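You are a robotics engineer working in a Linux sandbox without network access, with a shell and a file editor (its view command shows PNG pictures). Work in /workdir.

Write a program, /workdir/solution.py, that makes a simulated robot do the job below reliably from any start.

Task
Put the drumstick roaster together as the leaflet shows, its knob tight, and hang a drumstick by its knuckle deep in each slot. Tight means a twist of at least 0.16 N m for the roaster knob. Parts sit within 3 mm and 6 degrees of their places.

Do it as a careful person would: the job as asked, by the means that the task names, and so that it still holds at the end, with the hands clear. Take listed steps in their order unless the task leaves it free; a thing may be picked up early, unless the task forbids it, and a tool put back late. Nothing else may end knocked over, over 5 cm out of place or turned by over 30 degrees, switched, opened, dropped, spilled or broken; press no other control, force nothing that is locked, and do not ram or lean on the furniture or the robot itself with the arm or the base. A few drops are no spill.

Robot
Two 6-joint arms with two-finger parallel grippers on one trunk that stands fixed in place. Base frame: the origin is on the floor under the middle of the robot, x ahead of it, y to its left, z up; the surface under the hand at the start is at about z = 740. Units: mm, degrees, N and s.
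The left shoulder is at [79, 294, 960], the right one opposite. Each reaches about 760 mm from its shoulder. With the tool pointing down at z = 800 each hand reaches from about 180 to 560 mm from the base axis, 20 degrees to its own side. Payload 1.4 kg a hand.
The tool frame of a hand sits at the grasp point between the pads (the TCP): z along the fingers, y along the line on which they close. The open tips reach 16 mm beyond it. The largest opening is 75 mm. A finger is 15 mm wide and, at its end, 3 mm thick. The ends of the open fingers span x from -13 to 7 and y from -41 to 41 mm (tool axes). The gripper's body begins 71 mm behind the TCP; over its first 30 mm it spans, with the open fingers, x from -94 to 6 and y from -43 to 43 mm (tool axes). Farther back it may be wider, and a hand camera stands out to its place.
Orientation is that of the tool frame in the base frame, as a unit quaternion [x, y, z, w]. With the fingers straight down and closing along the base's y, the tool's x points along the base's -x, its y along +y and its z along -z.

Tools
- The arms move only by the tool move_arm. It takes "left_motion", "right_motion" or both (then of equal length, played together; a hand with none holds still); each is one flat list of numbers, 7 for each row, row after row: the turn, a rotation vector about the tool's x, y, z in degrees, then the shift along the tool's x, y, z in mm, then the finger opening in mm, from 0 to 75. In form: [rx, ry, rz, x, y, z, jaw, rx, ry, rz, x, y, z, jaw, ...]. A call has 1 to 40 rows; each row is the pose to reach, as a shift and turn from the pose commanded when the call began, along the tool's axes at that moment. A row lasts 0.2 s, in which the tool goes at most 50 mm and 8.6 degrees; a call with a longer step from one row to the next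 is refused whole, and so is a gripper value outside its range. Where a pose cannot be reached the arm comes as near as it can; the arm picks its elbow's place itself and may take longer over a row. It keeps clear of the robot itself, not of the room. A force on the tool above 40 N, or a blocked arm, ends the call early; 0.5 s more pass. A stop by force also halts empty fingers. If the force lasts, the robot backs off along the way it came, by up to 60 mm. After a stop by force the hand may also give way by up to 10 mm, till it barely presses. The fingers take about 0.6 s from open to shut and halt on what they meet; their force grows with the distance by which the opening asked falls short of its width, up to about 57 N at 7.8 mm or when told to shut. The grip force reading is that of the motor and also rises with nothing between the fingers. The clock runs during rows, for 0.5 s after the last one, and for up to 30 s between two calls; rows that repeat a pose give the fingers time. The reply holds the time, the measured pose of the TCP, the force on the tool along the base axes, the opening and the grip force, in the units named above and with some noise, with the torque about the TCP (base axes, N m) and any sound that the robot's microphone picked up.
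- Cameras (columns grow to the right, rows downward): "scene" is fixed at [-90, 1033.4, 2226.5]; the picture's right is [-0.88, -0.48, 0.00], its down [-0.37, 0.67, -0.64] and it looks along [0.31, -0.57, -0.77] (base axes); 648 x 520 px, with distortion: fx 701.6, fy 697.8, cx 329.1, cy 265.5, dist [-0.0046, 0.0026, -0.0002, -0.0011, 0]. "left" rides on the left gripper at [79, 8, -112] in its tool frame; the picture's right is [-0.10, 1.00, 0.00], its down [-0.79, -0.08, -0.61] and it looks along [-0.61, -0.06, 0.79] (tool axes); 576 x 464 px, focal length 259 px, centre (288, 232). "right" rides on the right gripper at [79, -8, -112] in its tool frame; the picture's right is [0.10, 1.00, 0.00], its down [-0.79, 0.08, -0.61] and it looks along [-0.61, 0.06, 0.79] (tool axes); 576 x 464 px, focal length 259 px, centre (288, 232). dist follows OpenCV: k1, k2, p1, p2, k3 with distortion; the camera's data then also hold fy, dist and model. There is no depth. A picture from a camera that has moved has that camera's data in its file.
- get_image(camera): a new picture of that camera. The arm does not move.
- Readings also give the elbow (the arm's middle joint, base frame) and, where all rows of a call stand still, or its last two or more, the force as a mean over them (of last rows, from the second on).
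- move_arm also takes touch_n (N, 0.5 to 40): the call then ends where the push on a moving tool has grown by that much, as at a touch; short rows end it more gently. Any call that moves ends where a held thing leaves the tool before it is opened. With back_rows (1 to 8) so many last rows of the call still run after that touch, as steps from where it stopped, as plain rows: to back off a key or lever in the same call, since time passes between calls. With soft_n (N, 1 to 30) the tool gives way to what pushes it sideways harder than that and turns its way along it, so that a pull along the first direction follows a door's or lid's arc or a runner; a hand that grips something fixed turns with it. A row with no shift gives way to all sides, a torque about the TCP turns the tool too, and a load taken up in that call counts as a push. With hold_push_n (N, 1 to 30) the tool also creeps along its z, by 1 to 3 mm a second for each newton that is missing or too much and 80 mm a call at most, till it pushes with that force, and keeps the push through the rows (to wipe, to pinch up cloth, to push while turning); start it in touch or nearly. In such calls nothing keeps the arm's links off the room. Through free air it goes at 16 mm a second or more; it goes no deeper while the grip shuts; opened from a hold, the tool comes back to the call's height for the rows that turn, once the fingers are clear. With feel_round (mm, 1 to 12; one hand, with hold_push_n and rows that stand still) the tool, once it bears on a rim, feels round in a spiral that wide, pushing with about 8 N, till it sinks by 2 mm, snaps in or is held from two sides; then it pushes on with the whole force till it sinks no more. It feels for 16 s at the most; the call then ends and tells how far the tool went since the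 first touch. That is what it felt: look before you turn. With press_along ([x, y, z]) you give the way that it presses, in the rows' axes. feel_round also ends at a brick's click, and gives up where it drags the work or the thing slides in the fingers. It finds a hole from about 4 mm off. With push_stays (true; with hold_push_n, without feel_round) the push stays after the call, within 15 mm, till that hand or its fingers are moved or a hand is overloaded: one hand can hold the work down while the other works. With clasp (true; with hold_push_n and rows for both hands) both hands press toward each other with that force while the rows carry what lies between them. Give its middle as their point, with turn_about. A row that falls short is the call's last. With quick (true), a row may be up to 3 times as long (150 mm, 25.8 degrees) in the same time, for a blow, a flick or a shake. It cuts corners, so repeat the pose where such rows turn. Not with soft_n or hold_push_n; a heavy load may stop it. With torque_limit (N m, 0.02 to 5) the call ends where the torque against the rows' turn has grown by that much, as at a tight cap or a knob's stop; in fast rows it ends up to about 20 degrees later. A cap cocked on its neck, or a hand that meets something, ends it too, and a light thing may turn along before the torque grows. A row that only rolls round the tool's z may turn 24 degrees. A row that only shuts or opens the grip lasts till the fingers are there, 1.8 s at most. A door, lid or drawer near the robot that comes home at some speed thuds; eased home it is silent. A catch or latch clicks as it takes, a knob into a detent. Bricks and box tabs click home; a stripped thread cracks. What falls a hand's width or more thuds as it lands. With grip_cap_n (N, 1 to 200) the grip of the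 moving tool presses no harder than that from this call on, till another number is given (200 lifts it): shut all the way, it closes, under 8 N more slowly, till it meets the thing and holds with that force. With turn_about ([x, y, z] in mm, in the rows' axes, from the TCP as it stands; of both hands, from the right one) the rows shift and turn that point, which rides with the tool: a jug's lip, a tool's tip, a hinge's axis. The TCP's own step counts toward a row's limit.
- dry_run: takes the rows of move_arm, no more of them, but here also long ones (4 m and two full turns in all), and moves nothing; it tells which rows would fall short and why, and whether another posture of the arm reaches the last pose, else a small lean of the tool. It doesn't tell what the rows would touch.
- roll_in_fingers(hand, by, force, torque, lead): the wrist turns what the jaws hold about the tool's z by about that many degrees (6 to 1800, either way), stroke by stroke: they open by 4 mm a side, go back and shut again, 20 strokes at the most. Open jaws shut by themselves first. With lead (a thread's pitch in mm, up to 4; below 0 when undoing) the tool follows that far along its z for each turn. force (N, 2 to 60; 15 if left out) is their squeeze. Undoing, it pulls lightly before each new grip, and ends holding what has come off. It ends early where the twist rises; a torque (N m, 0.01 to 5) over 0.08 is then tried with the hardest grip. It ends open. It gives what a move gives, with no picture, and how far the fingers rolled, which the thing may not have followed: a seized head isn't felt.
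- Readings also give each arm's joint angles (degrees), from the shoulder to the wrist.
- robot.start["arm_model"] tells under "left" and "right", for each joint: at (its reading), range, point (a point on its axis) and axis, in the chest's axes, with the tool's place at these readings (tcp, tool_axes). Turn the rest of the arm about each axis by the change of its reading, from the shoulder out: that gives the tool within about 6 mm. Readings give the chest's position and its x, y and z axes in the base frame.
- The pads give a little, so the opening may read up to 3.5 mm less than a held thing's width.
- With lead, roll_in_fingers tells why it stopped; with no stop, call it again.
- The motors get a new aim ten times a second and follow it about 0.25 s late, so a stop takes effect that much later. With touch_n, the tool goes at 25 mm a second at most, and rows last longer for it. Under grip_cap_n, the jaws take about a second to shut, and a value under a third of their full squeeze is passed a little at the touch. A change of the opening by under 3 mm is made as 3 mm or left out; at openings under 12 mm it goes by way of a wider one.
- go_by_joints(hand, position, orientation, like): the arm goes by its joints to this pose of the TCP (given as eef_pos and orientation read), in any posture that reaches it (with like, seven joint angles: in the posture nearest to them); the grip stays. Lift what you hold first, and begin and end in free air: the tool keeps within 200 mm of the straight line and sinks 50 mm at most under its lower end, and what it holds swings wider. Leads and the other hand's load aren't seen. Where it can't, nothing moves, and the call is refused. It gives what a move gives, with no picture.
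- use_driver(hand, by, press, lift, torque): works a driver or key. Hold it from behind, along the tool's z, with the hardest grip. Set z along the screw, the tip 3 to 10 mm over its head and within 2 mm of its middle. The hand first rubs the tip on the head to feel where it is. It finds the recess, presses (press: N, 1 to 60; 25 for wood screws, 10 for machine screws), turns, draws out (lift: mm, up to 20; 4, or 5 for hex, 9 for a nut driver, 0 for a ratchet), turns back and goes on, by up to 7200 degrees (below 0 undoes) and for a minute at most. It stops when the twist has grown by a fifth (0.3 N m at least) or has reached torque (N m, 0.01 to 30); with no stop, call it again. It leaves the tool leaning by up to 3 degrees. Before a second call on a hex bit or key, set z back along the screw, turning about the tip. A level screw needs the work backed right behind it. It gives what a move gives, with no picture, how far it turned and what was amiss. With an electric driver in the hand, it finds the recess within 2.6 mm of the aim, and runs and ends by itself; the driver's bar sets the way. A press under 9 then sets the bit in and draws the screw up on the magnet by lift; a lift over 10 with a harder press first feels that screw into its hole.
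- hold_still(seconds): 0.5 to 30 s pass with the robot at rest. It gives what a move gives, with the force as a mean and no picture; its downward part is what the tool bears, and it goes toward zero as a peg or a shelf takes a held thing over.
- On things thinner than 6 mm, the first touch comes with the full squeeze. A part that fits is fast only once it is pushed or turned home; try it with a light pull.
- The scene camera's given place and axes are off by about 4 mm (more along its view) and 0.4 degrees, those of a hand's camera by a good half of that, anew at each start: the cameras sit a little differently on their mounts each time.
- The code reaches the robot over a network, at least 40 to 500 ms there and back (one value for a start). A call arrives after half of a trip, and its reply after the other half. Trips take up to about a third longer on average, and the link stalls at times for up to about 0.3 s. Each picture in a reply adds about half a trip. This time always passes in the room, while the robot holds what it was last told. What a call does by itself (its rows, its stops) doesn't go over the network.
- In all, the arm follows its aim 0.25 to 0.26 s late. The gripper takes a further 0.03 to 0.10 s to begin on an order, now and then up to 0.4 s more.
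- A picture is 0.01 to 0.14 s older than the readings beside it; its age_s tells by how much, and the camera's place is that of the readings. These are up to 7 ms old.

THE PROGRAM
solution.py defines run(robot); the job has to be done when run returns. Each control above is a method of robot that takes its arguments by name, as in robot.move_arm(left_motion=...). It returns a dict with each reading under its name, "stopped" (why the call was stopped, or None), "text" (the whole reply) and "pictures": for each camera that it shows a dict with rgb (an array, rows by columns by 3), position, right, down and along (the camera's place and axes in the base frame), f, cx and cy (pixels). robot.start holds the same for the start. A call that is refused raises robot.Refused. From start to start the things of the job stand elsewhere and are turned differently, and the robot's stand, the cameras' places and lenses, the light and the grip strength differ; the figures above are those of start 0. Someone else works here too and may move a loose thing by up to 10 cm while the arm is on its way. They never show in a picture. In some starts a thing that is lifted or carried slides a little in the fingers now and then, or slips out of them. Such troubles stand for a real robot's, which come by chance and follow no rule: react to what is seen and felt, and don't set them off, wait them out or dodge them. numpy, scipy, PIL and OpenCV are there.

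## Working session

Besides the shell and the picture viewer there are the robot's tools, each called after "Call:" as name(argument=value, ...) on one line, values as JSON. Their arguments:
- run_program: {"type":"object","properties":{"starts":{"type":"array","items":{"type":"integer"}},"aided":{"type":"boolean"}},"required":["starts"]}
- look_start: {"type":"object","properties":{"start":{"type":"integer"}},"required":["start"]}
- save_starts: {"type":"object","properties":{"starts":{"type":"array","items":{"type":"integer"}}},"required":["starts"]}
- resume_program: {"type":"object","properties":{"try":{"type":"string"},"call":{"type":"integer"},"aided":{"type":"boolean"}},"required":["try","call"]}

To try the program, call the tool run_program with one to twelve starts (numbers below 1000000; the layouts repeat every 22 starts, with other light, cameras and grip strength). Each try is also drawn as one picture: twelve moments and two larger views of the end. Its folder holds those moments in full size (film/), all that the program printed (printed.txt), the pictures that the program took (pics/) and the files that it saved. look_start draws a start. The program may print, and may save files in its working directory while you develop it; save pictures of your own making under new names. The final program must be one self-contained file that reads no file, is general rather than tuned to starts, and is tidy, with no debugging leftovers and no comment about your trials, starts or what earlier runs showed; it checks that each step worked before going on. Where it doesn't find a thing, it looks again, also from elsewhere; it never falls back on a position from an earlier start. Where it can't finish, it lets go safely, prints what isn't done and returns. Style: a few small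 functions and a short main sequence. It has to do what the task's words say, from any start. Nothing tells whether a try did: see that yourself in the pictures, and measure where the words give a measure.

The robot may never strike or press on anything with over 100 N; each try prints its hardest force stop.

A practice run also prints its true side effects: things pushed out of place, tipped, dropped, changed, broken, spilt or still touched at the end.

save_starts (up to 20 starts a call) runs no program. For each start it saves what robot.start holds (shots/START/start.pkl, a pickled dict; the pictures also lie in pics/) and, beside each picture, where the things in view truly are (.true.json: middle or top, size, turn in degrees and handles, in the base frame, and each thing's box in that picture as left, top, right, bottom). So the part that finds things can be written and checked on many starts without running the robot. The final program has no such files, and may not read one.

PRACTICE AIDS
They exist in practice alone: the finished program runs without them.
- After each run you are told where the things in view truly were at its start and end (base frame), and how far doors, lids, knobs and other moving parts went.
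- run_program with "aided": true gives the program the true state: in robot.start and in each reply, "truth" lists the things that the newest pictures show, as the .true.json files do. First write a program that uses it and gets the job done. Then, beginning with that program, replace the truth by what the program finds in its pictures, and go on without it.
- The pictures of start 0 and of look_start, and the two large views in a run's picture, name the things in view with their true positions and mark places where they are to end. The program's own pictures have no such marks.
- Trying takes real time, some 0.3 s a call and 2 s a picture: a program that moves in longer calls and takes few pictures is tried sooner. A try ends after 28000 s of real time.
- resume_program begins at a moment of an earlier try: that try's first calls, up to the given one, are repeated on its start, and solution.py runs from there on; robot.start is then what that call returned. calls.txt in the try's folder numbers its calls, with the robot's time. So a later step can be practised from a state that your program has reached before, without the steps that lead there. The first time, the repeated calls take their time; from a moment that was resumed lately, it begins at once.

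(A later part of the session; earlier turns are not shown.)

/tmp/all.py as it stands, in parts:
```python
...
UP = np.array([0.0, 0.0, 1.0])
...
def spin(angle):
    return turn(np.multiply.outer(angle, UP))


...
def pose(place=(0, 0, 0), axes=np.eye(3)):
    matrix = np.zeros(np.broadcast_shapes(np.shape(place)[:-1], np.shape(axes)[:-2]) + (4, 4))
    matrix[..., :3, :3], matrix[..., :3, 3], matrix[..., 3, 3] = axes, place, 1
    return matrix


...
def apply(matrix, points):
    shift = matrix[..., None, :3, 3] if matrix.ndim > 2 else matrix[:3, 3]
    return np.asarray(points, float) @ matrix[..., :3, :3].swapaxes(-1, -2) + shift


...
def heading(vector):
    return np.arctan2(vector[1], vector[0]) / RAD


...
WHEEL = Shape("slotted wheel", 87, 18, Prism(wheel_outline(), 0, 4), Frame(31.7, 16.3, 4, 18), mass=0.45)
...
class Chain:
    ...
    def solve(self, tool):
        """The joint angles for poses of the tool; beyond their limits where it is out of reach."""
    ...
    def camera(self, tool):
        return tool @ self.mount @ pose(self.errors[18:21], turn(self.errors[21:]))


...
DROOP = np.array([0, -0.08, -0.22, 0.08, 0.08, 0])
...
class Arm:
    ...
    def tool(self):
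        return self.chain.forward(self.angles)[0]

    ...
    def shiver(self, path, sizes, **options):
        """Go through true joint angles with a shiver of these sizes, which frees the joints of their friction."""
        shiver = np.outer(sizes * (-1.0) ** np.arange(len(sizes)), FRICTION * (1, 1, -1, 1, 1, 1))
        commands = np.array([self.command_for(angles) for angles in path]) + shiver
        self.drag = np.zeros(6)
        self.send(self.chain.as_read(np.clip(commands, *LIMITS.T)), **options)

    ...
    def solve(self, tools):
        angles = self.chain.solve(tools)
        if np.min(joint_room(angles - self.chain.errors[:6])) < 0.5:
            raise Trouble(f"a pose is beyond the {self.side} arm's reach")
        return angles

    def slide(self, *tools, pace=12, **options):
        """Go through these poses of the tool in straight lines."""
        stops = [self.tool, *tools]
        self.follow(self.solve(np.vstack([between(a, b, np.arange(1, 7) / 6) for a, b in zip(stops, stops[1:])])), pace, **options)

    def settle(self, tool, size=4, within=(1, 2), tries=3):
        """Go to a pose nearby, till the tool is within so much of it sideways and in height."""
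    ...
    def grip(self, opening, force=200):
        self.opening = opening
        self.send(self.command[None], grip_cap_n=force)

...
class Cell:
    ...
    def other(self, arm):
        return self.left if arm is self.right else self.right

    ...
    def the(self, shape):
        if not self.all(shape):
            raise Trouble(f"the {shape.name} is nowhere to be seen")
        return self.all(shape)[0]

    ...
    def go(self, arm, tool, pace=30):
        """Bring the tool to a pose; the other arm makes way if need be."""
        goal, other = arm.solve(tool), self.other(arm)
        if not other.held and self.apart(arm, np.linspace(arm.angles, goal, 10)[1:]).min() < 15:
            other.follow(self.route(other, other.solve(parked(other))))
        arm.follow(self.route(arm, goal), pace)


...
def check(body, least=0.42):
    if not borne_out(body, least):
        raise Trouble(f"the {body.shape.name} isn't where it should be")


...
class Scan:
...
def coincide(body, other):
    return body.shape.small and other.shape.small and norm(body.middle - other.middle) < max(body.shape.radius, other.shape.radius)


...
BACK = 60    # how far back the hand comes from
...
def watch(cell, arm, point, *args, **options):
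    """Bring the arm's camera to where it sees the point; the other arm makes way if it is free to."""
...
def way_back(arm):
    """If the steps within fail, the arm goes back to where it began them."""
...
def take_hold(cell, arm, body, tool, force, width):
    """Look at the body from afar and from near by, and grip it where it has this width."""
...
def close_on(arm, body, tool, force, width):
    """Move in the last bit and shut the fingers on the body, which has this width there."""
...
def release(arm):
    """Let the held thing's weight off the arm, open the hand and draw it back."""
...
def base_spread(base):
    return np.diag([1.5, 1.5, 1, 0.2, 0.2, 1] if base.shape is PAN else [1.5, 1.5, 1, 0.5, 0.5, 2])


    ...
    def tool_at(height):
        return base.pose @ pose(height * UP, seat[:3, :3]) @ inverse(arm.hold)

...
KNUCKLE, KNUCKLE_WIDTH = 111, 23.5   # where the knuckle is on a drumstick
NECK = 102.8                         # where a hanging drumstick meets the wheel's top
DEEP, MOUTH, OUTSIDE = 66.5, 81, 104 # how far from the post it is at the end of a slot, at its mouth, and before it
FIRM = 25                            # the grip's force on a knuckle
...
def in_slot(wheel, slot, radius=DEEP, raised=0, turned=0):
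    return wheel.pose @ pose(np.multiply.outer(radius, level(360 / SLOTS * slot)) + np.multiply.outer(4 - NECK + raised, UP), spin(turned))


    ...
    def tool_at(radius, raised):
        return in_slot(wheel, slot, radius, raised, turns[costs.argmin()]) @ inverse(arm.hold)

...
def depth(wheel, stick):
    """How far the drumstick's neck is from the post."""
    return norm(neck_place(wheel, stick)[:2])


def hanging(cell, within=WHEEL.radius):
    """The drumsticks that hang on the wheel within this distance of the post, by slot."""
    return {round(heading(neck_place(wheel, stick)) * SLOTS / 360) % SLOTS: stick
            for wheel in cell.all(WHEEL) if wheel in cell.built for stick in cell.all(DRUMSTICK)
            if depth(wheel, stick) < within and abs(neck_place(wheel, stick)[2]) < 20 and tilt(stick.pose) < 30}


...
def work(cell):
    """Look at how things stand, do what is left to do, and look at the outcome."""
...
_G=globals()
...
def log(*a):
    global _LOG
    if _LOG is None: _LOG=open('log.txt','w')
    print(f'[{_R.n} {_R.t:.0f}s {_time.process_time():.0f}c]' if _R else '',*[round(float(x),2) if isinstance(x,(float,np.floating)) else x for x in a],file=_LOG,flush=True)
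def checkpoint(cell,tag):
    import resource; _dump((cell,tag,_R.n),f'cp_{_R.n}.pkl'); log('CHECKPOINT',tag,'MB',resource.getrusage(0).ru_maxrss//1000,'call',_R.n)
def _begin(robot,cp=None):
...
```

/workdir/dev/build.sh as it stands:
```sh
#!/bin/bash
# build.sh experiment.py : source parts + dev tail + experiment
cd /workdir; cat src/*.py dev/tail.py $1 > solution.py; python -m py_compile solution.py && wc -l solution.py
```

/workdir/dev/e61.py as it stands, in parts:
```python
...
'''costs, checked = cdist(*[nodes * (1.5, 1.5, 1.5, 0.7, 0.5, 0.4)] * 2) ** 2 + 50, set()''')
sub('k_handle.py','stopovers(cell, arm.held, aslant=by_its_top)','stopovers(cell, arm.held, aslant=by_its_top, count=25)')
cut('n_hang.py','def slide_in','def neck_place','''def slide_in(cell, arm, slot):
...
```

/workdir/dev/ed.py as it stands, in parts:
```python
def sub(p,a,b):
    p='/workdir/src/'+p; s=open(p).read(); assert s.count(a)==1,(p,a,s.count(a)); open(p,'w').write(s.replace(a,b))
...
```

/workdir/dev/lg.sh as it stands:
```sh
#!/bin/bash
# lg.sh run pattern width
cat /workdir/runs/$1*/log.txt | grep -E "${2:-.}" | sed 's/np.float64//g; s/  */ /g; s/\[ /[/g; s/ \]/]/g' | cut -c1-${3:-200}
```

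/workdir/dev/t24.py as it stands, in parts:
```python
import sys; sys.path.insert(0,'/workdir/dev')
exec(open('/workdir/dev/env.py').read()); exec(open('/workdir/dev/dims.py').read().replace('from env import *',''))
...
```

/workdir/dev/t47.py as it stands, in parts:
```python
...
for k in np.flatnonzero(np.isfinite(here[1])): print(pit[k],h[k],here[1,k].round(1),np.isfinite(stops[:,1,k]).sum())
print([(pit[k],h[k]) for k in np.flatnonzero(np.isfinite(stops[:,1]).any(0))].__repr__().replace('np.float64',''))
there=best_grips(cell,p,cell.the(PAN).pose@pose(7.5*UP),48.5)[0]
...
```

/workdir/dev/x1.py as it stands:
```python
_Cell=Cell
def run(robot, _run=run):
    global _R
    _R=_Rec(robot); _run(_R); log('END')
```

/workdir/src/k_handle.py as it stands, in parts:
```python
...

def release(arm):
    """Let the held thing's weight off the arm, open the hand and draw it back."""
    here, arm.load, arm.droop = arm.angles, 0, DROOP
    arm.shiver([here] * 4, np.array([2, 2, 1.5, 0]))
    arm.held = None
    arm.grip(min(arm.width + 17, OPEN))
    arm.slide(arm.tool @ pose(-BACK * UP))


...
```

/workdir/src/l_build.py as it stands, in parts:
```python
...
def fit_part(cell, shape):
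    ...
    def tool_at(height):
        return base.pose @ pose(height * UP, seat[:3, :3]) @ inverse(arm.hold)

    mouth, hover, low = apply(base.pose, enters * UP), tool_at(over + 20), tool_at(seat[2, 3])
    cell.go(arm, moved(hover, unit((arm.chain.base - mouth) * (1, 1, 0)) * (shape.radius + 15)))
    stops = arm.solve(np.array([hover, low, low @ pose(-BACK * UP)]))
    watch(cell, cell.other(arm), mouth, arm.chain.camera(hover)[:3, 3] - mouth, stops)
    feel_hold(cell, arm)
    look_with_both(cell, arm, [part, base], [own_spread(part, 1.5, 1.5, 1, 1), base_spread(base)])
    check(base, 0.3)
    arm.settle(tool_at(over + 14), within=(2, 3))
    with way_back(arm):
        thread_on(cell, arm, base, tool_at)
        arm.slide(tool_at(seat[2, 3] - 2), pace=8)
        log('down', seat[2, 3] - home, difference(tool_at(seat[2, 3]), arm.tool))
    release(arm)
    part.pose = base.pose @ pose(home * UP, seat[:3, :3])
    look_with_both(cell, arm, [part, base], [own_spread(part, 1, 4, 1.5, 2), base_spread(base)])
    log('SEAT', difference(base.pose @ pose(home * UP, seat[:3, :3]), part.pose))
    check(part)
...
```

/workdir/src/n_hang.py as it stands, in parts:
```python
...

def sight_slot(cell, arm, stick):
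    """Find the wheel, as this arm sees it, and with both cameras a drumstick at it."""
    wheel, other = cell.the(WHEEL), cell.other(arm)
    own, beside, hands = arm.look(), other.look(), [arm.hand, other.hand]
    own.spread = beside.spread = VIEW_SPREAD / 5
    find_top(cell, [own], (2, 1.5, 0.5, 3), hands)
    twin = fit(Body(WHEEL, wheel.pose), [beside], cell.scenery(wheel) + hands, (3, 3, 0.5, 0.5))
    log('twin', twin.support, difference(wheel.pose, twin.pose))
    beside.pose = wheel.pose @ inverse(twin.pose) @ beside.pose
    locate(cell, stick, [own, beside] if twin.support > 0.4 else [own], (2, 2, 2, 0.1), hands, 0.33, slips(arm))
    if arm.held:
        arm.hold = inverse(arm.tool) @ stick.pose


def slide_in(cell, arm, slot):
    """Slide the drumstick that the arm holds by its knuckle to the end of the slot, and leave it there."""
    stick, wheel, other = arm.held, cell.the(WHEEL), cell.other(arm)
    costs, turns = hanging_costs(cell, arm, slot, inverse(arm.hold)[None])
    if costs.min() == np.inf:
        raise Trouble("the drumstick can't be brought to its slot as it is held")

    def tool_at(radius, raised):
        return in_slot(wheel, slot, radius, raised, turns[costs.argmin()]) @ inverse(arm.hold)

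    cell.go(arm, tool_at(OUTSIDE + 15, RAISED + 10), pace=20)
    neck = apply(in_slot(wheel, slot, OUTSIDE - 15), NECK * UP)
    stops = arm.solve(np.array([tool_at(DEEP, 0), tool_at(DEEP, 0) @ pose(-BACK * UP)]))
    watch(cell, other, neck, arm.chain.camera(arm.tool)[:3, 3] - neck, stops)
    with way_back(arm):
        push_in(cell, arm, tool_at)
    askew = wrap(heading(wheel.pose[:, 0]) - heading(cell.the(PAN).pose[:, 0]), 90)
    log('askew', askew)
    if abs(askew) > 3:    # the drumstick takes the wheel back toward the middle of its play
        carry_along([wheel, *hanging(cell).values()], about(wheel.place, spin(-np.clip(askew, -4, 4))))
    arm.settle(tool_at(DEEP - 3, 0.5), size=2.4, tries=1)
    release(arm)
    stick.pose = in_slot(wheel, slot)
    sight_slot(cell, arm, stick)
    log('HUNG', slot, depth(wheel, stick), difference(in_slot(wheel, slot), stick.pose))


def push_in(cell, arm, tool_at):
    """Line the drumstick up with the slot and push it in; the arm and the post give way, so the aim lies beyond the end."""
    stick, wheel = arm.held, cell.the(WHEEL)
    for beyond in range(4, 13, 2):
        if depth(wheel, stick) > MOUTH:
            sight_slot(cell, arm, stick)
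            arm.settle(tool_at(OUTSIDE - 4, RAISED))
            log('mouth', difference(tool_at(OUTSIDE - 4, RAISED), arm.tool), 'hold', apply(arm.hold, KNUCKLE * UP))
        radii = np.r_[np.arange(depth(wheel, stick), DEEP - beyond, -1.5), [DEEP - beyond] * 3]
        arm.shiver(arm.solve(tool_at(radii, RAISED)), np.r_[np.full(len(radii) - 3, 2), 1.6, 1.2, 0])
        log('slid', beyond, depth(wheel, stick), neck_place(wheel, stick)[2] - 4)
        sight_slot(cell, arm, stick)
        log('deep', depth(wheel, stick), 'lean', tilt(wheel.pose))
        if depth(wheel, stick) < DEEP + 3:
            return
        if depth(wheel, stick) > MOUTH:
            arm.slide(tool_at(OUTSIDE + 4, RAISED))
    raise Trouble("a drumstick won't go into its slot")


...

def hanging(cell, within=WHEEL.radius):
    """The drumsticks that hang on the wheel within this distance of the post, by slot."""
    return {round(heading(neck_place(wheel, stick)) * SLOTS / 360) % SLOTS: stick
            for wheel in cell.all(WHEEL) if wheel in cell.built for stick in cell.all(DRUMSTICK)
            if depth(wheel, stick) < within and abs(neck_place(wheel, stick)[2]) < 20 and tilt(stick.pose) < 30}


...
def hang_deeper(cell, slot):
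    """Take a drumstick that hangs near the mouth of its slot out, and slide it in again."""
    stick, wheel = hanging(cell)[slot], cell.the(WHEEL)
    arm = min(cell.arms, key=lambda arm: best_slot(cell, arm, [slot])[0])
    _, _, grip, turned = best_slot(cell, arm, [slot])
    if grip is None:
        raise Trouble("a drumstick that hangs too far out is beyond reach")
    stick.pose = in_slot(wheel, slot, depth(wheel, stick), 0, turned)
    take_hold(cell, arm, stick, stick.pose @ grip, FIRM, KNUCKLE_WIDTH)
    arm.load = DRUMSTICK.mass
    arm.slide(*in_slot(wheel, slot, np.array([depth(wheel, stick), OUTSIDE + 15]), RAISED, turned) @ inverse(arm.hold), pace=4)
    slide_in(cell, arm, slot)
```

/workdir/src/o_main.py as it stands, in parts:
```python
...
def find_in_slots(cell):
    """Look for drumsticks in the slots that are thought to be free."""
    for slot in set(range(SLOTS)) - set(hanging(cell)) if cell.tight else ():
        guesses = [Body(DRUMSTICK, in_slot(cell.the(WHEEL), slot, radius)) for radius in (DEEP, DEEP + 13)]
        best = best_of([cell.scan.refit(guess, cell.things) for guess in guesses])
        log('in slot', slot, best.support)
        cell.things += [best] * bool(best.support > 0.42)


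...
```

```bash
cd /workdir/dev; cat > /tmp/p.py <<'E'
import sys; sys.path.insert(0,'/workdir/dev')
from ed import *
sub('k_handle','''def release(arm):
    """Let the held thing's weight off the arm, open the hand and draw it back."""
    here, arm.load, arm.droop = arm.angles, 0, DROOP
    arm.shiver([here] * 4, np.array([2, 2, 1.5, 0]))''','''def release(arm, shiver=2):
    """Let the held thing's weight off the arm, open the hand and draw it back."""
    here, arm.load, arm.droop = arm.angles, 0, DROOP
    arm.shiver([here] * 4, shiver * np.array([1, 1, 0.75, 0]))''')
sub('n_hang','''def sight_slot(cell, arm, stick):''','''def watch_slot(cell, arm, slot, tool):
    """Bring the other arm's camera to where it sees the slot's mouth, and leaves room for this pose of the arm's tool."""
    neck = apply(in_slot(cell.the(WHEEL), slot, OUTSIDE - 15), NECK * UP)
    stops = arm.solve(np.array([tool, tool @ pose(-BACK * UP)]))
    watch(cell, cell.other(arm), neck, arm.chain.camera(arm.tool)[:3, 3] - neck, stops)


def sight_slot(cell, arm, stick):''')
sub('n_hang','''    stick, wheel, other = arm.held, cell.the(WHEEL), cell.other(arm)
    costs, turns = hanging_costs''','''    stick, wheel = arm.held, cell.the(WHEEL)
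    costs, turns = hanging_costs''')
sub('n_hang','''    neck = apply(in_slot(wheel, slot, OUTSIDE - 15), NECK * UP)
    stops = arm.solve(np.array([tool_at(DEEP, 0), tool_at(DEEP, 0) @ pose(-BACK * UP)]))
    watch(cell, other, neck, arm.chain.camera(arm.tool)[:3, 3] - neck, stops)
''','''    watch_slot(cell, arm, slot, tool_at(DEEP, 0))
''')
sub('n_hang','''    arm.settle(tool_at(DEEP - 3, 0.5), size=2.4, tries=1)
    release(arm)
''','''    arm.slide(tool_at(DEEP - 3, 0), pace=3)
    release(arm, shiver=0)    # a shiver would shake the other drumsticks
''')
sub('n_hang','def hanging(cell, within=WHEEL.radius):','def hanging(cell, within=WHEEL.radius + 10):')
sub('n_hang','''    stick.pose = in_slot(wheel, slot, depth(wheel, stick), 0, turned)
    take_hold(cell, arm, stick, stick.pose @ grip, FIRM, KNUCKLE_WIDTH)
    arm.load''','''    stick.pose = stick.pose @ pose(axes=spin(heading(in_slot(wheel, slot, turned=turned)[:3, 0] @ stick.pose[:3, :3])))
    arm.grip(KNUCKLE_WIDTH + 22)
    cell.go(arm, stick.pose @ grip @ pose(-BACK * UP))
    watch_slot(cell, arm, slot, stick.pose @ grip)
    sight_slot(cell, arm, stick)
    with way_back(arm):
        arm.settle(stick.pose @ grip @ pose(-25 * UP), within=(2, 3))
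        close_on(arm, stick, stick.pose @ grip, FIRM, KNUCKLE_WIDTH)
    arm.load''')
sub('o_main','for radius in (DEEP, DEEP + 13)]','for radius in (DEEP, DEEP + 11, DEEP + 20)]')
sub('o_main','''        cell.things += [best] * bool(best.support > 0.42)''','''        if best.support > 0.42 and not any(coincide(best, other) for other in cell.things):
            cell.things.append(best)''')
E
cat ed.py; python /tmp/p.py; cat > x3.py <<'E'
def run(robot, _run=run):
    cell=_begin(robot,'/workdir/runs/037_start65/cp_830.pkl')
    _G['Cell']=lambda r: cell
    try: _run(_R)
    finally: _G['Cell']=_Cell
    log('END')
E
./build.sh dev/x3.py; cd /workdir; grep -h "both" runs/03[5-7]*/log.txt | grep -oE "\('[a-z ]+', [0-9.]+\), \('[a-z ]+', [0-9.]+\)" | tr -d "()'" | awk -F, '{k=$1" on"$3; n[k]++; v[k]=v[k]" "$4; u[k]=u[k]" "$2} END{for(k in n){ print k,n[k]; print "base" v[k]; print "part" u[k]}}' | python -c "
import sys,numpy as np
for l in sys.stdin:
    if l[:4] in('base','part'): print('  ',l[:4],np.sort(np.array(l.split()[1:],float))[[0,1,2,3,5,10,25,-1]])
    else: print(l.strip())"
```

```text
def sub(p,a,b):
    p='/workdir/src/'+p; s=open(p).read(); assert s.count(a)==1,(p,a,s.count(a)); open(p,'w').write(s.replace(a,b))
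def cut(p,a,b,new):
    p='/workdir/src/'+p; s=open(p).read(); i=s.index(a); j=s.index(b,i) if b else len(s); open(p,'w').write(s[:i]+new+s[j:])
2210 solution.py
p lid on  post 54
   base [0.55 0.55 0.56 0.58 0.59 0.61 0.65 0.79]
   part [0.43 0.44 0.45 0.45 0.49 0.54 0.6  0.76]
post on r pan 55
   base [0.45 0.49 0.5  0.51 0.58 0.6  0.65 0.75]
   part [0.54 0.54 0.57 0.59 0.6  0.61 0.66 0.77]
tube on  post 54
   base [0.49 0.52 0.53 0.54 0.55 0.56 0.61 0.75]
   part [0.5  0.56 0.59 0.62 0.65 0.66 0.7  0.82]
knob on wheel 91
   base [0.28 0.28 0.31 0.32 0.57 0.63 0.68 0.83]
   part [0.46 0.49 0.5  0.51 0.52 0.54 0.59 0.76]
wheel on  post 51
   base [0.15 0.35 0.42 0.42 0.43 0.47 0.51 0.64]
   part [0.54 0.55 0.56 0.56 0.59 0.61 0.65 0.81]
e cup on  post 54
   base [0.47 0.5  0.53 0.55 0.55 0.6  0.66 0.77]
   part [0.48 0.5  0.51 0.53 0.55 0.59 0.67 0.85]Traceback (most recent call last):
  File "/tmp/p.py", line 3, in <module>
    sub('k_handle','''def release(arm):
    ~~~^^^^^^^^^^^^^^^^^^^^^^^^^^^^^^^^
        """Let the held thing's weight off the arm, open the hand and draw it back."""
        ^^^^^^^^^^^^^^^^^^^^^^^^^^^^^^^^^^^^^^^^^^^^^^^^^^^^^^^^^^^^^^^^^^^^^^^^^^^^^^
    ...<3 lines>...
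        here, arm.load, arm.droop = arm.angles, 0, DROOP
        ^^^^^^^^^^^^^^^^^^^^^^^^^^^^^^^^^^^^^^^^^^^^^^^^
        arm.shiver([here] * 4, shiver * np.array([1, 1, 0.75, 0]))''')
        ^^^^^^^^^^^^^^^^^^^^^^^^^^^^^^^^^^^^^^^^^^^^^^^^^^^^^^^^^^^^^^
  File "/workdir/dev/ed.py", line 2, in sub
    p='/workdir/src/'+p; s=open(p).read(); assert s.count(a)==1,(p,a,s.count(a)); open(p,'w').write(s.replace(a,b))
                           ~~~~^^^
FileNotFoundError: [Errno 2] No such file or directory: '/workdir/src/k_handle'
```

```bash
cd /workdir/dev; sed -i "s#p='/workdir/src/'+p;#p='/workdir/src/'+p.removesuffix('.py')+'.py';#" ed.py; python /tmp/p.py; ./build.sh dev/x3.py; cd /workdir; grep -E "both.*('wheel', 0\.[0-3]|'post', 0\.[0-3]|' post', 0\.[0-3])" runs/03[5-7]*/log.txt | sed 's/np.float64//g; s/  */ /g' | cut -c1-230
```

```text
2222 solution.py
runs/035_start52/log.txt:[360 813s 128c] both [(' knob', 0.69), ('wheel', 0.28)] [ 0.86 -0.54 -2.11 -0.2 -0.1 0. ] [ 0.8 0.29 -0.06 -0.01 0.06 1.78] view [-0.38 2.25 -0.12]
runs/035_start56/log.txt:[347 788s 117c] both [(' knob', 0.76), ('wheel', 0.33)] [ 0.99 -0.24 -1.85 -0.08 -0.12 0. ] [ 1.38 0.11 0.31 -0.11 -0.08 1.74] view [-0.68 1.43 -0.73]
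runs/036_start54/log.txt:[364 937s 110c] both [(' knob', 0.71), ('wheel', 0.32)] [ 0.49 -0.67 -1.93 0.32 0.06 -0. ] [ 0.82 -1.06 0.73 0.3 -0.09 0.87] view [-0.22 1.15 -1.09]
runs/036_start61/log.txt:[346 824s 114c] both [(' knob', 0.71), ('wheel', 0.31)] [ 0.76 -0.19 -2.5 0.03 -0.13 -0. ] [ 0.51 0.32 -0.21 -0. -0.1 1.13] view [ 0.01 1.12 -0.18]
runs/036_start62/log.txt:[186 367s 136c] both [('wheel', 0.6), (' post', 0.15)] [ 0.6 0.84 -1.17 0.14 -0.16 0.21] [-0.06 -0.02 0. 0.01 -0.02 0. ] view [ 0.74 0.47 -1.34]
runs/037_start65/log.txt:[206 392s 113c] both [('wheel', 0.57), (' post', 0.35)] [-1.55 -0.12 1.24 0.17 0.59 -0.07] [ 0.12 -0.48 0. 0.17 0.03 -0.03] view [ 1.71 -0.59 0.47]
runs/037_start72/log.txt:[330 761s 120c] both [(' knob', 0.63), ('wheel', 0.28)] [ 0.44 0.01 -2.32 0.32 0.26 -0. ] [ 1.02 -0.3 0.22 -0.19 -0.13 2.24] view [ 0.28 0.95 -0.45]
```

Call:
resume_program(try="037_start65", call=830, aided=true)

```text
start 65: the program crashed; ended at 1907 s after 38 calls; force stops 0; side effects: none; picture: runs/038_start65/film.png
truly, at the start (base frame, mm): roaster pan middle [554.0, 25.0, 758.0], turned -93.0 degrees; roaster post middle [613.0, -386.0, 830.0], turned -92.0 degrees; smoke cup middle [372.0, -213.0, 756.0], turned -157.0 degrees; smoke cup lid middle [362.0, -444.0, 750.0], turned -92.0 degrees; spacer tube middle [402.0, -347.0, 775.0], turned -43.0 degrees; slotted wheel middle [542.0, -220.0, 761.0], turned -85.0 degrees; chicken drumstick middle [382.0, 426.0, 762.0], turned 157.0 degrees; chicken drumstick middle [449.0, 424.0, 762.0], turned -20.0 degrees; chicken drumstick middle [516.0, 423.0, 762.0], turned 153.0 degrees; chicken drumstick middle [583.0, 421.0, 762.0], turned -21.0 degrees; chicken drumstick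 middle [379.0, 284.0, 762.0], turned 158.0 degrees; chicken drumstick middle [446.0, 282.0, 762.0], turned -26.0 degrees; chicken drumstick middle [513.0, 281.0, 762.0], turned 161.0 degrees; chicken drumstick middle [580.0, 279.0, 762.0], turned -24.0 degrees; roaster knob middle [491.0, -486.0, 753.0], turned 94.0 degrees; post holder middle [559.0, -376.0, 759.0], turned -91.0 degrees
truly, at the end (base frame, mm): roaster pan middle [418.0, -132.0, 758.0], turned -80.0 degrees; smoke cup middle [418.0, -131.0, 796.0], turned -92.0 degrees; smoke cup lid middle [418.0, -132.0, 816.0], turned 22.0 degrees; spacer tube middle [420.0, -132.0, 862.0], turned -22.0 degrees; slotted wheel middle [419.0, -131.0, 906.0], turned -77.0 degrees; chicken drumstick middle [382.0, -188.0, 855.0], turned -93.0 degrees; chicken drumstick middle [353.0, -148.0, 855.0], turned -93.0 degrees; chicken drumstick middle [501.0, -119.0, 855.0], turned -131.0 degrees; chicken drumstick middle [361.0, -97.0, 855.0], turned -29.0 degrees; chicken drumstick middle [432.0, -197.0, 855.0], turned -131.0 degrees; chicken drumstick middle [459.0, -69.0, 855.0], turned -70.0 degrees; chicken drumstick middle [476.0, -166.0, 855.0], turned -135.0 degrees; chicken drumstick middle [405.0, -66.0, 855.0], turned -108.0 degrees; roaster knob middle [419.0, -132.0, 929.0], turned 148.0 degrees; sheet pan middle [481.0, 353.0, 746.0], turned -91.0 degrees; post holder middle [559.0, -376.0, 759.0], turned -91.0 degrees
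Traceback (most recent call last):
  File "solution.py", line 2125, in run
    work(cell)
    ~~~~^^^^^^
  File "solution.py", line 2114, in work
    checkpoint(cell, 'start of work')
    ~~~~~~~~~~^^^^^^^^^^^^^^^^^^^^^^^
  File "solution.py", line 2181, in checkpoint
    import resource; _dump((cell,tag,_R.n),f'cp_{_R.n}.pkl'); log('CHECKPOINT',tag,'MB',resource.getrusage(0).ru_maxrss//1000,'call',_R.n)
                     ~~~~~^^^^^^^^^^^^^^^^^^^^^^^^^^^^^^^^^^
  File "solution.py", line 2160, in _dump
    with open(f,'wb') as h: _P(h).dump(o)
                            ~~~~~~~~~~^^^
_pickle.PicklingError: Can't pickle <class '<run_path>.Cell'>: import of module '<run_path>' failed

During handling of the above exception, another exception occurred:

Traceback (most recent call last):
  File "solution.py", line 2220, in run
    try: _run(_R)
         ~~~~^^^^
  File "solution.py", line 2129, in run
    log('TROUBLE', trouble, [(f.name, f.lineno) for f in _tb.extract_tb(trouble.__traceback__)][2:]); checkpoint(cell, 'trouble')
                                                                                                      ~~~~~~~~~~^^^^^^^^^^^^^^^^^
  File "solution.py", line 2181, in checkpoint
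    import resource; _dump((cell,tag,_R.n),f'cp_{_R.n}.pkl'); log('CHECKPOINT',tag,'MB',resource.getrusage(0).ru_maxrss//1000,'call',_R.n)
                     ~~~~~^^^^^^^^^^^^^^^^^^^^^^^^^^^^^^^^^^
  File "solution.py", line 2160, in _dump
    with open(f,'wb') as h: _P(h).dump(o)
                            ~~~~~~~~~~^^^
_pickle.PicklingError: Can't pickle <class '<run_path>.Cell'>: import of module '<run_path>' failed

During handling of the above exception, another exception occurred:

Traceback (most recent call last):
  File "solution.py", line 2221, in run
    finally: _G['Cell']=_Cell
                        ^^^^^
NameError: name '_Cell' is not defined. Did you mean: 'Cell'?
```

```bash
cd /workdir/dev; python - <<'E'
from ed import *
sub('l_build','''base_spread(base)])
    check(base, 0.3)
    arm.settle(tool_at(over + 14), within=(2, 3))
    with''','''base_spread(base)])
    arm.settle(tool_at(over + 14), within=(2, 3))
    with''')
E
cat > x3.py <<'E'
CP='/workdir/runs/037_start65/cp_830.pkl'
def run(robot):
    cell=_begin(robot,CP)
    for _ in range(5):
        try:
            work(cell); break
        except Exception as trouble:
            log('TROUBLE', trouble, [(f.name, f.lineno) for f in _tb.extract_tb(trouble.__traceback__)][2:]); checkpoint(cell, 'trouble')
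    log('END')
E
./build.sh dev/x3.py; sed -n 60,160p ../src/m_knob.py
```

```text
2224 solution.py
    carry_along(cell.built[1:], pan.pose @ inverse(before))
    find_top(cell, views)


def draw_pan(cell, arm):
    """Pull the roaster over the table by its rim till the arm gets all round it."""
    pan = cell.the(PAN)
    for _ in range(3):
        way = plan_draw(cell, arm, pan)
        if way is None:
            break
        tool, shift = way
        log('DRAW', shift, 'D', norm((pan.place - arm.chain.base)[:2]), norm((pan.place + shift - arm.chain.base)[:2]))
        take_hold(cell, arm, pan, tool, 200, GRIPS[PAN][1])
        arm.held, start = None, arm.tool
        try:
            arm.slide(moved(start, shift), pace=10)
        finally:
            carry_along(cell.built, pose(difference(start, arm.tool)[:3] * (1, 1, 0)))
        log('drawn', difference(moved(start, shift), arm.tool), arm.force, arm.width)
        arm.settle(arm.tool, tries=1)
        release(arm)
        sight_roaster(cell, arm)
    checkpoint(cell, 'drawn')


def stroke_poses(cell, arm, wheel):
    """Poses of the tool, ten degrees apart, along the longest clockwise stroke that the arm can make about the knob."""
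    middle = apply(wheel.pose, 34 * UP)
    axes = aim(np.arange(0, 50, 5)[:, None], heading(middle - arm.chain.base) + np.arange(90, -91, -10))
    tools = pose(middle - PAD * axes[..., 2], axes)
    low, high = joint_room(arm.chain.solve(np.stack([tools, tools @ pose(-40 * UP)])) - arm.chain.errors[:6])
    good = (low > 10) & (high.max(1, keepdims=True) > 10)
    best = (good.sum(1) - 0.7 * np.arange(len(good))).argmax()
    if good[best].sum() < 5:
        raise Trouble("the knob is out of reach")
    return tools[best, good[best]]


def stroke(arm, tools, force, torque, pace, back=0):
    """Grip the knob and turn it through these poses; tells whether the twist grew by `torque` on the way.

    If so, the knob is turned `back`, and takes the post along to the middle of its play."""
    arm.settle(tools[0], size=2.4, within=(1.5, 2), tries=2)
    arm.grip(0, force)
    if abs(arm.width - GRIPS[KNOB][1]) > 3.5:
        raise Trouble("the fingers didn't close well on the knob")
    try:
        arm.slide(*tools[1:], pace=pace, torque_limit=torque)
        stopped = False
    except Trouble as stop:
        if "torque" not in str(stop):
            raise
        stopped = True
    if stopped and back:
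        arm.slide(about(apply(arm.tool, PAD * UP), spin(back)) @ arm.tool, pace=4)
    reached = np.argmin([norm(difference(tool, arm.tool)[3:]) for tool in tools])
    log('stroke', force, arm.width, _R.last[arm.side + '_gripper_force'], arm.torque, 'at', reached, stopped)
    arm.grip(50)
    arm.slide(*tools[reached::-1], pace=30)
    return stopped


def knob_is_down(cell, arm):
    knob, wheel = cell.the(KNOB), cell.the(WHEEL)
    knob.pose = wheel.pose @ pose(21.5 * UP)
    look_with_both(cell, arm, [knob, wheel], [own_spread(knob, 1, 3, 1, 1), base_spread(wheel)])
    log('knob height', apply(inverse(wheel.pose), knob.place))
    check(knob)
    return apply(inverse(wheel.pose), knob.place)[2] < 21.5


def tighten(cell, arm):
    """Screw the knob down till the twist rises, and then turn it tight with a firm grip."""
    wheel = cell.the(WHEEL)
    tools = stroke_poses(cell, arm, wheel)
    above = tools @ pose(-40 * UP)
    above = above[joint_room(arm.chain.solve(above) - arm.chain.errors[:6]).argmax()]
    arm.grip(50)
    cell.go(arm, above)
    watch(cell, cell.other(arm), cell.the(KNOB).middle, (0, 0, 0), arm.solve(tools[::3]))
    knob_is_down(cell, arm)
    tools = stroke_poses(cell, arm, wheel)
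    arm.slide(above @ pose(40 * UP), *tools[len(tools) // 2::-1], pace=20)
    for _ in range(300 // (len(tools) - 1)):
        if stroke(arm, tools, 18, 0.14, 30) and knob_is_down(cell, arm) and stroke(arm, tools[:5], 25, 0.3, 8, back=5):
            cell.tight = True
            break
    arm.slide(*tools[:len(tools) // 2], above, pace=20)
    if not cell.tight:
        raise Trouble("the knob doesn't get tight")
    sight_roaster(cell, arm)
    checkpoint(cell, 'tight')
```

Call:
resume_program(try="037_start65", call=830, aided=true)

```text
start 65: the program ran to its end; ended at 2092 s after 130 calls; force stops 0; side effects: none; picture: runs/039_start65/film.png
truly, at the start (base frame, mm): roaster pan middle [554.0, 25.0, 758.0], turned -93.0 degrees; roaster post middle [613.0, -386.0, 830.0], turned -92.0 degrees; smoke cup middle [372.0, -213.0, 756.0], turned -157.0 degrees; smoke cup lid middle [362.0, -444.0, 750.0], turned -92.0 degrees; spacer tube middle [402.0, -347.0, 775.0], turned -43.0 degrees; slotted wheel middle [542.0, -220.0, 761.0], turned -85.0 degrees; chicken drumstick middle [382.0, 426.0, 762.0], turned 157.0 degrees; chicken drumstick middle [449.0, 424.0, 762.0], turned -20.0 degrees; chicken drumstick middle [516.0, 423.0, 762.0], turned 153.0 degrees; chicken drumstick middle [583.0, 421.0, 762.0], turned -21.0 degrees; chicken drumstick middle [379.0, 284.0, 762.0], turned 158.0 degrees; chicken drumstick middle [446.0, 282.0, 762.0], turned -26.0 degrees; chicken drumstick middle [513.0, 281.0, 762.0], turned 161.0 degrees; chicken drumstick middle [580.0, 279.0, 762.0], turned -24.0 degrees; roaster knob middle [491.0, -486.0, 753.0], turned 94.0 degrees; post holder middle [559.0, -376.0, 759.0], turned -91.0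 degrees
truly, at the end (base frame, mm): roaster pan middle [418.0, -132.0, 758.0], turned -80.0 degrees; smoke cup middle [418.0, -131.0, 796.0], turned -93.0 degrees; smoke cup lid middle [418.0, -131.0, 816.0], turned 21.0 degrees; spacer tube middle [420.0, -132.0, 862.0], turned -23.0 degrees; slotted wheel middle [418.0, -131.0, 906.0], turned -80.0 degrees; chicken drumstick middle [380.0, -186.0, 855.0], turned -95.0 degrees; chicken drumstick middle [352.0, -144.0, 855.0], turned -96.0 degrees; chicken drumstick middle [484.0, -118.0, 855.0], turned -136.0 degrees; chicken drumstick middle [362.0, -94.0, 855.0], turned -32.0 degrees; chicken drumstick middle [429.0, -197.0, 855.0], turned -133.0 degrees; chicken drumstick middle [456.0, -77.0, 855.0], turned -69.0 degrees; chicken drumstick middle [474.0, -168.0, 855.0], turned -137.0 degrees; chicken drumstick middle [407.0, -65.0, 855.0], turned -110.0 degrees; roaster knob middle [419.0, -131.0, 929.0], turned 147.0 degrees; sheet pan middle [481.0, 353.0, 746.0], turned -91.0 degrees; post holder middle [559.0, -376.0, 759.0], turned -91.0 degrees
```

```bash
cd /workdir; dev/lg.sh 039_start65 'HANG|HUNG|deep|slid|mouth|askew|TROUBLE|NOW|in slot|gripped|END' 260
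```

```text
[868 1908s 10c] in slot 0 0.59
[868 1908s 10c] NOW pan 0.68 tick 0.57 tick 0.64 tick 0.64 tick 0.54 tick 0.65 tick 0.58 tick 0.64 tray 0.58 flet 0.71 lder 0.78 rest 0.00 tick 0.59 7 3:66.1 2:65.3 7:68.6 6:68.6 5:68.0 1:74.5 4:67.3 0:87.7
[879 1938s 11c] gripped 20.4 23.9 [5.16 0.12 3.05 0.41 -1.32 -0.12]
[887 1954s 12c] mouth [-2.19 -0.71 -1.86 0.02 0.33 0.02] hold [0.32 0.11 12.73]
[888 1960s 12c] slid 4 64.87 8.48
[890 1960s 18c] deep 65.71 lean 1.32
[890 1960s 18c] askew 2.23
[896 1972s 18c] HUNG 1 65.63 [-0.05 0.47 -1.49 0.71 -0.19 -0.01]
[907 1992s 19c] gripped 20.2 24.7 [1.65 1.52 5.66 0.4 -0.3 -0.25]
[915 2007s 20c] mouth [-1.06 -0.1 -3.27 -0.26 0.33 -0.04] hold [0.25 0.22 15.91]
[916 2013s 20c] slid 4 65.33 6.61
[918 2013s 26c] deep 66.13 lean 1.32
[918 2013s 26c] askew 0.82
[924 2025s 27c] HUNG 0 66.43 [-2.2 5.8 -2.02 2.39 1.02 -0.05]
[960 2092s 33c] NOW pan 0.68 tick 0.59 tick 0.63 tick 0.67 tick 0.56 tick 0.69 tick 0.65 tick 0.65 tray 0.56 flet 0.63 lder 0.80 rest 0.00 tick 0.67 7 3:66.3 2:65.2 7:68.8 6:68.9 5:68.0 1:67.0 4:67.6 0:68.2
[960 2092s 33c] END
```

View /workdir/runs/039_start65/film.png

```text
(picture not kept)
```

```bash
cd /workdir; rm -rf runs/038_* runs/033_* runs/034_* runs/02*; dev/build.sh dev/x1.py; df -h . | tail -1
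```

```text
2219 solution.py
/dev/vda        252G   32G   50G  40% /
```

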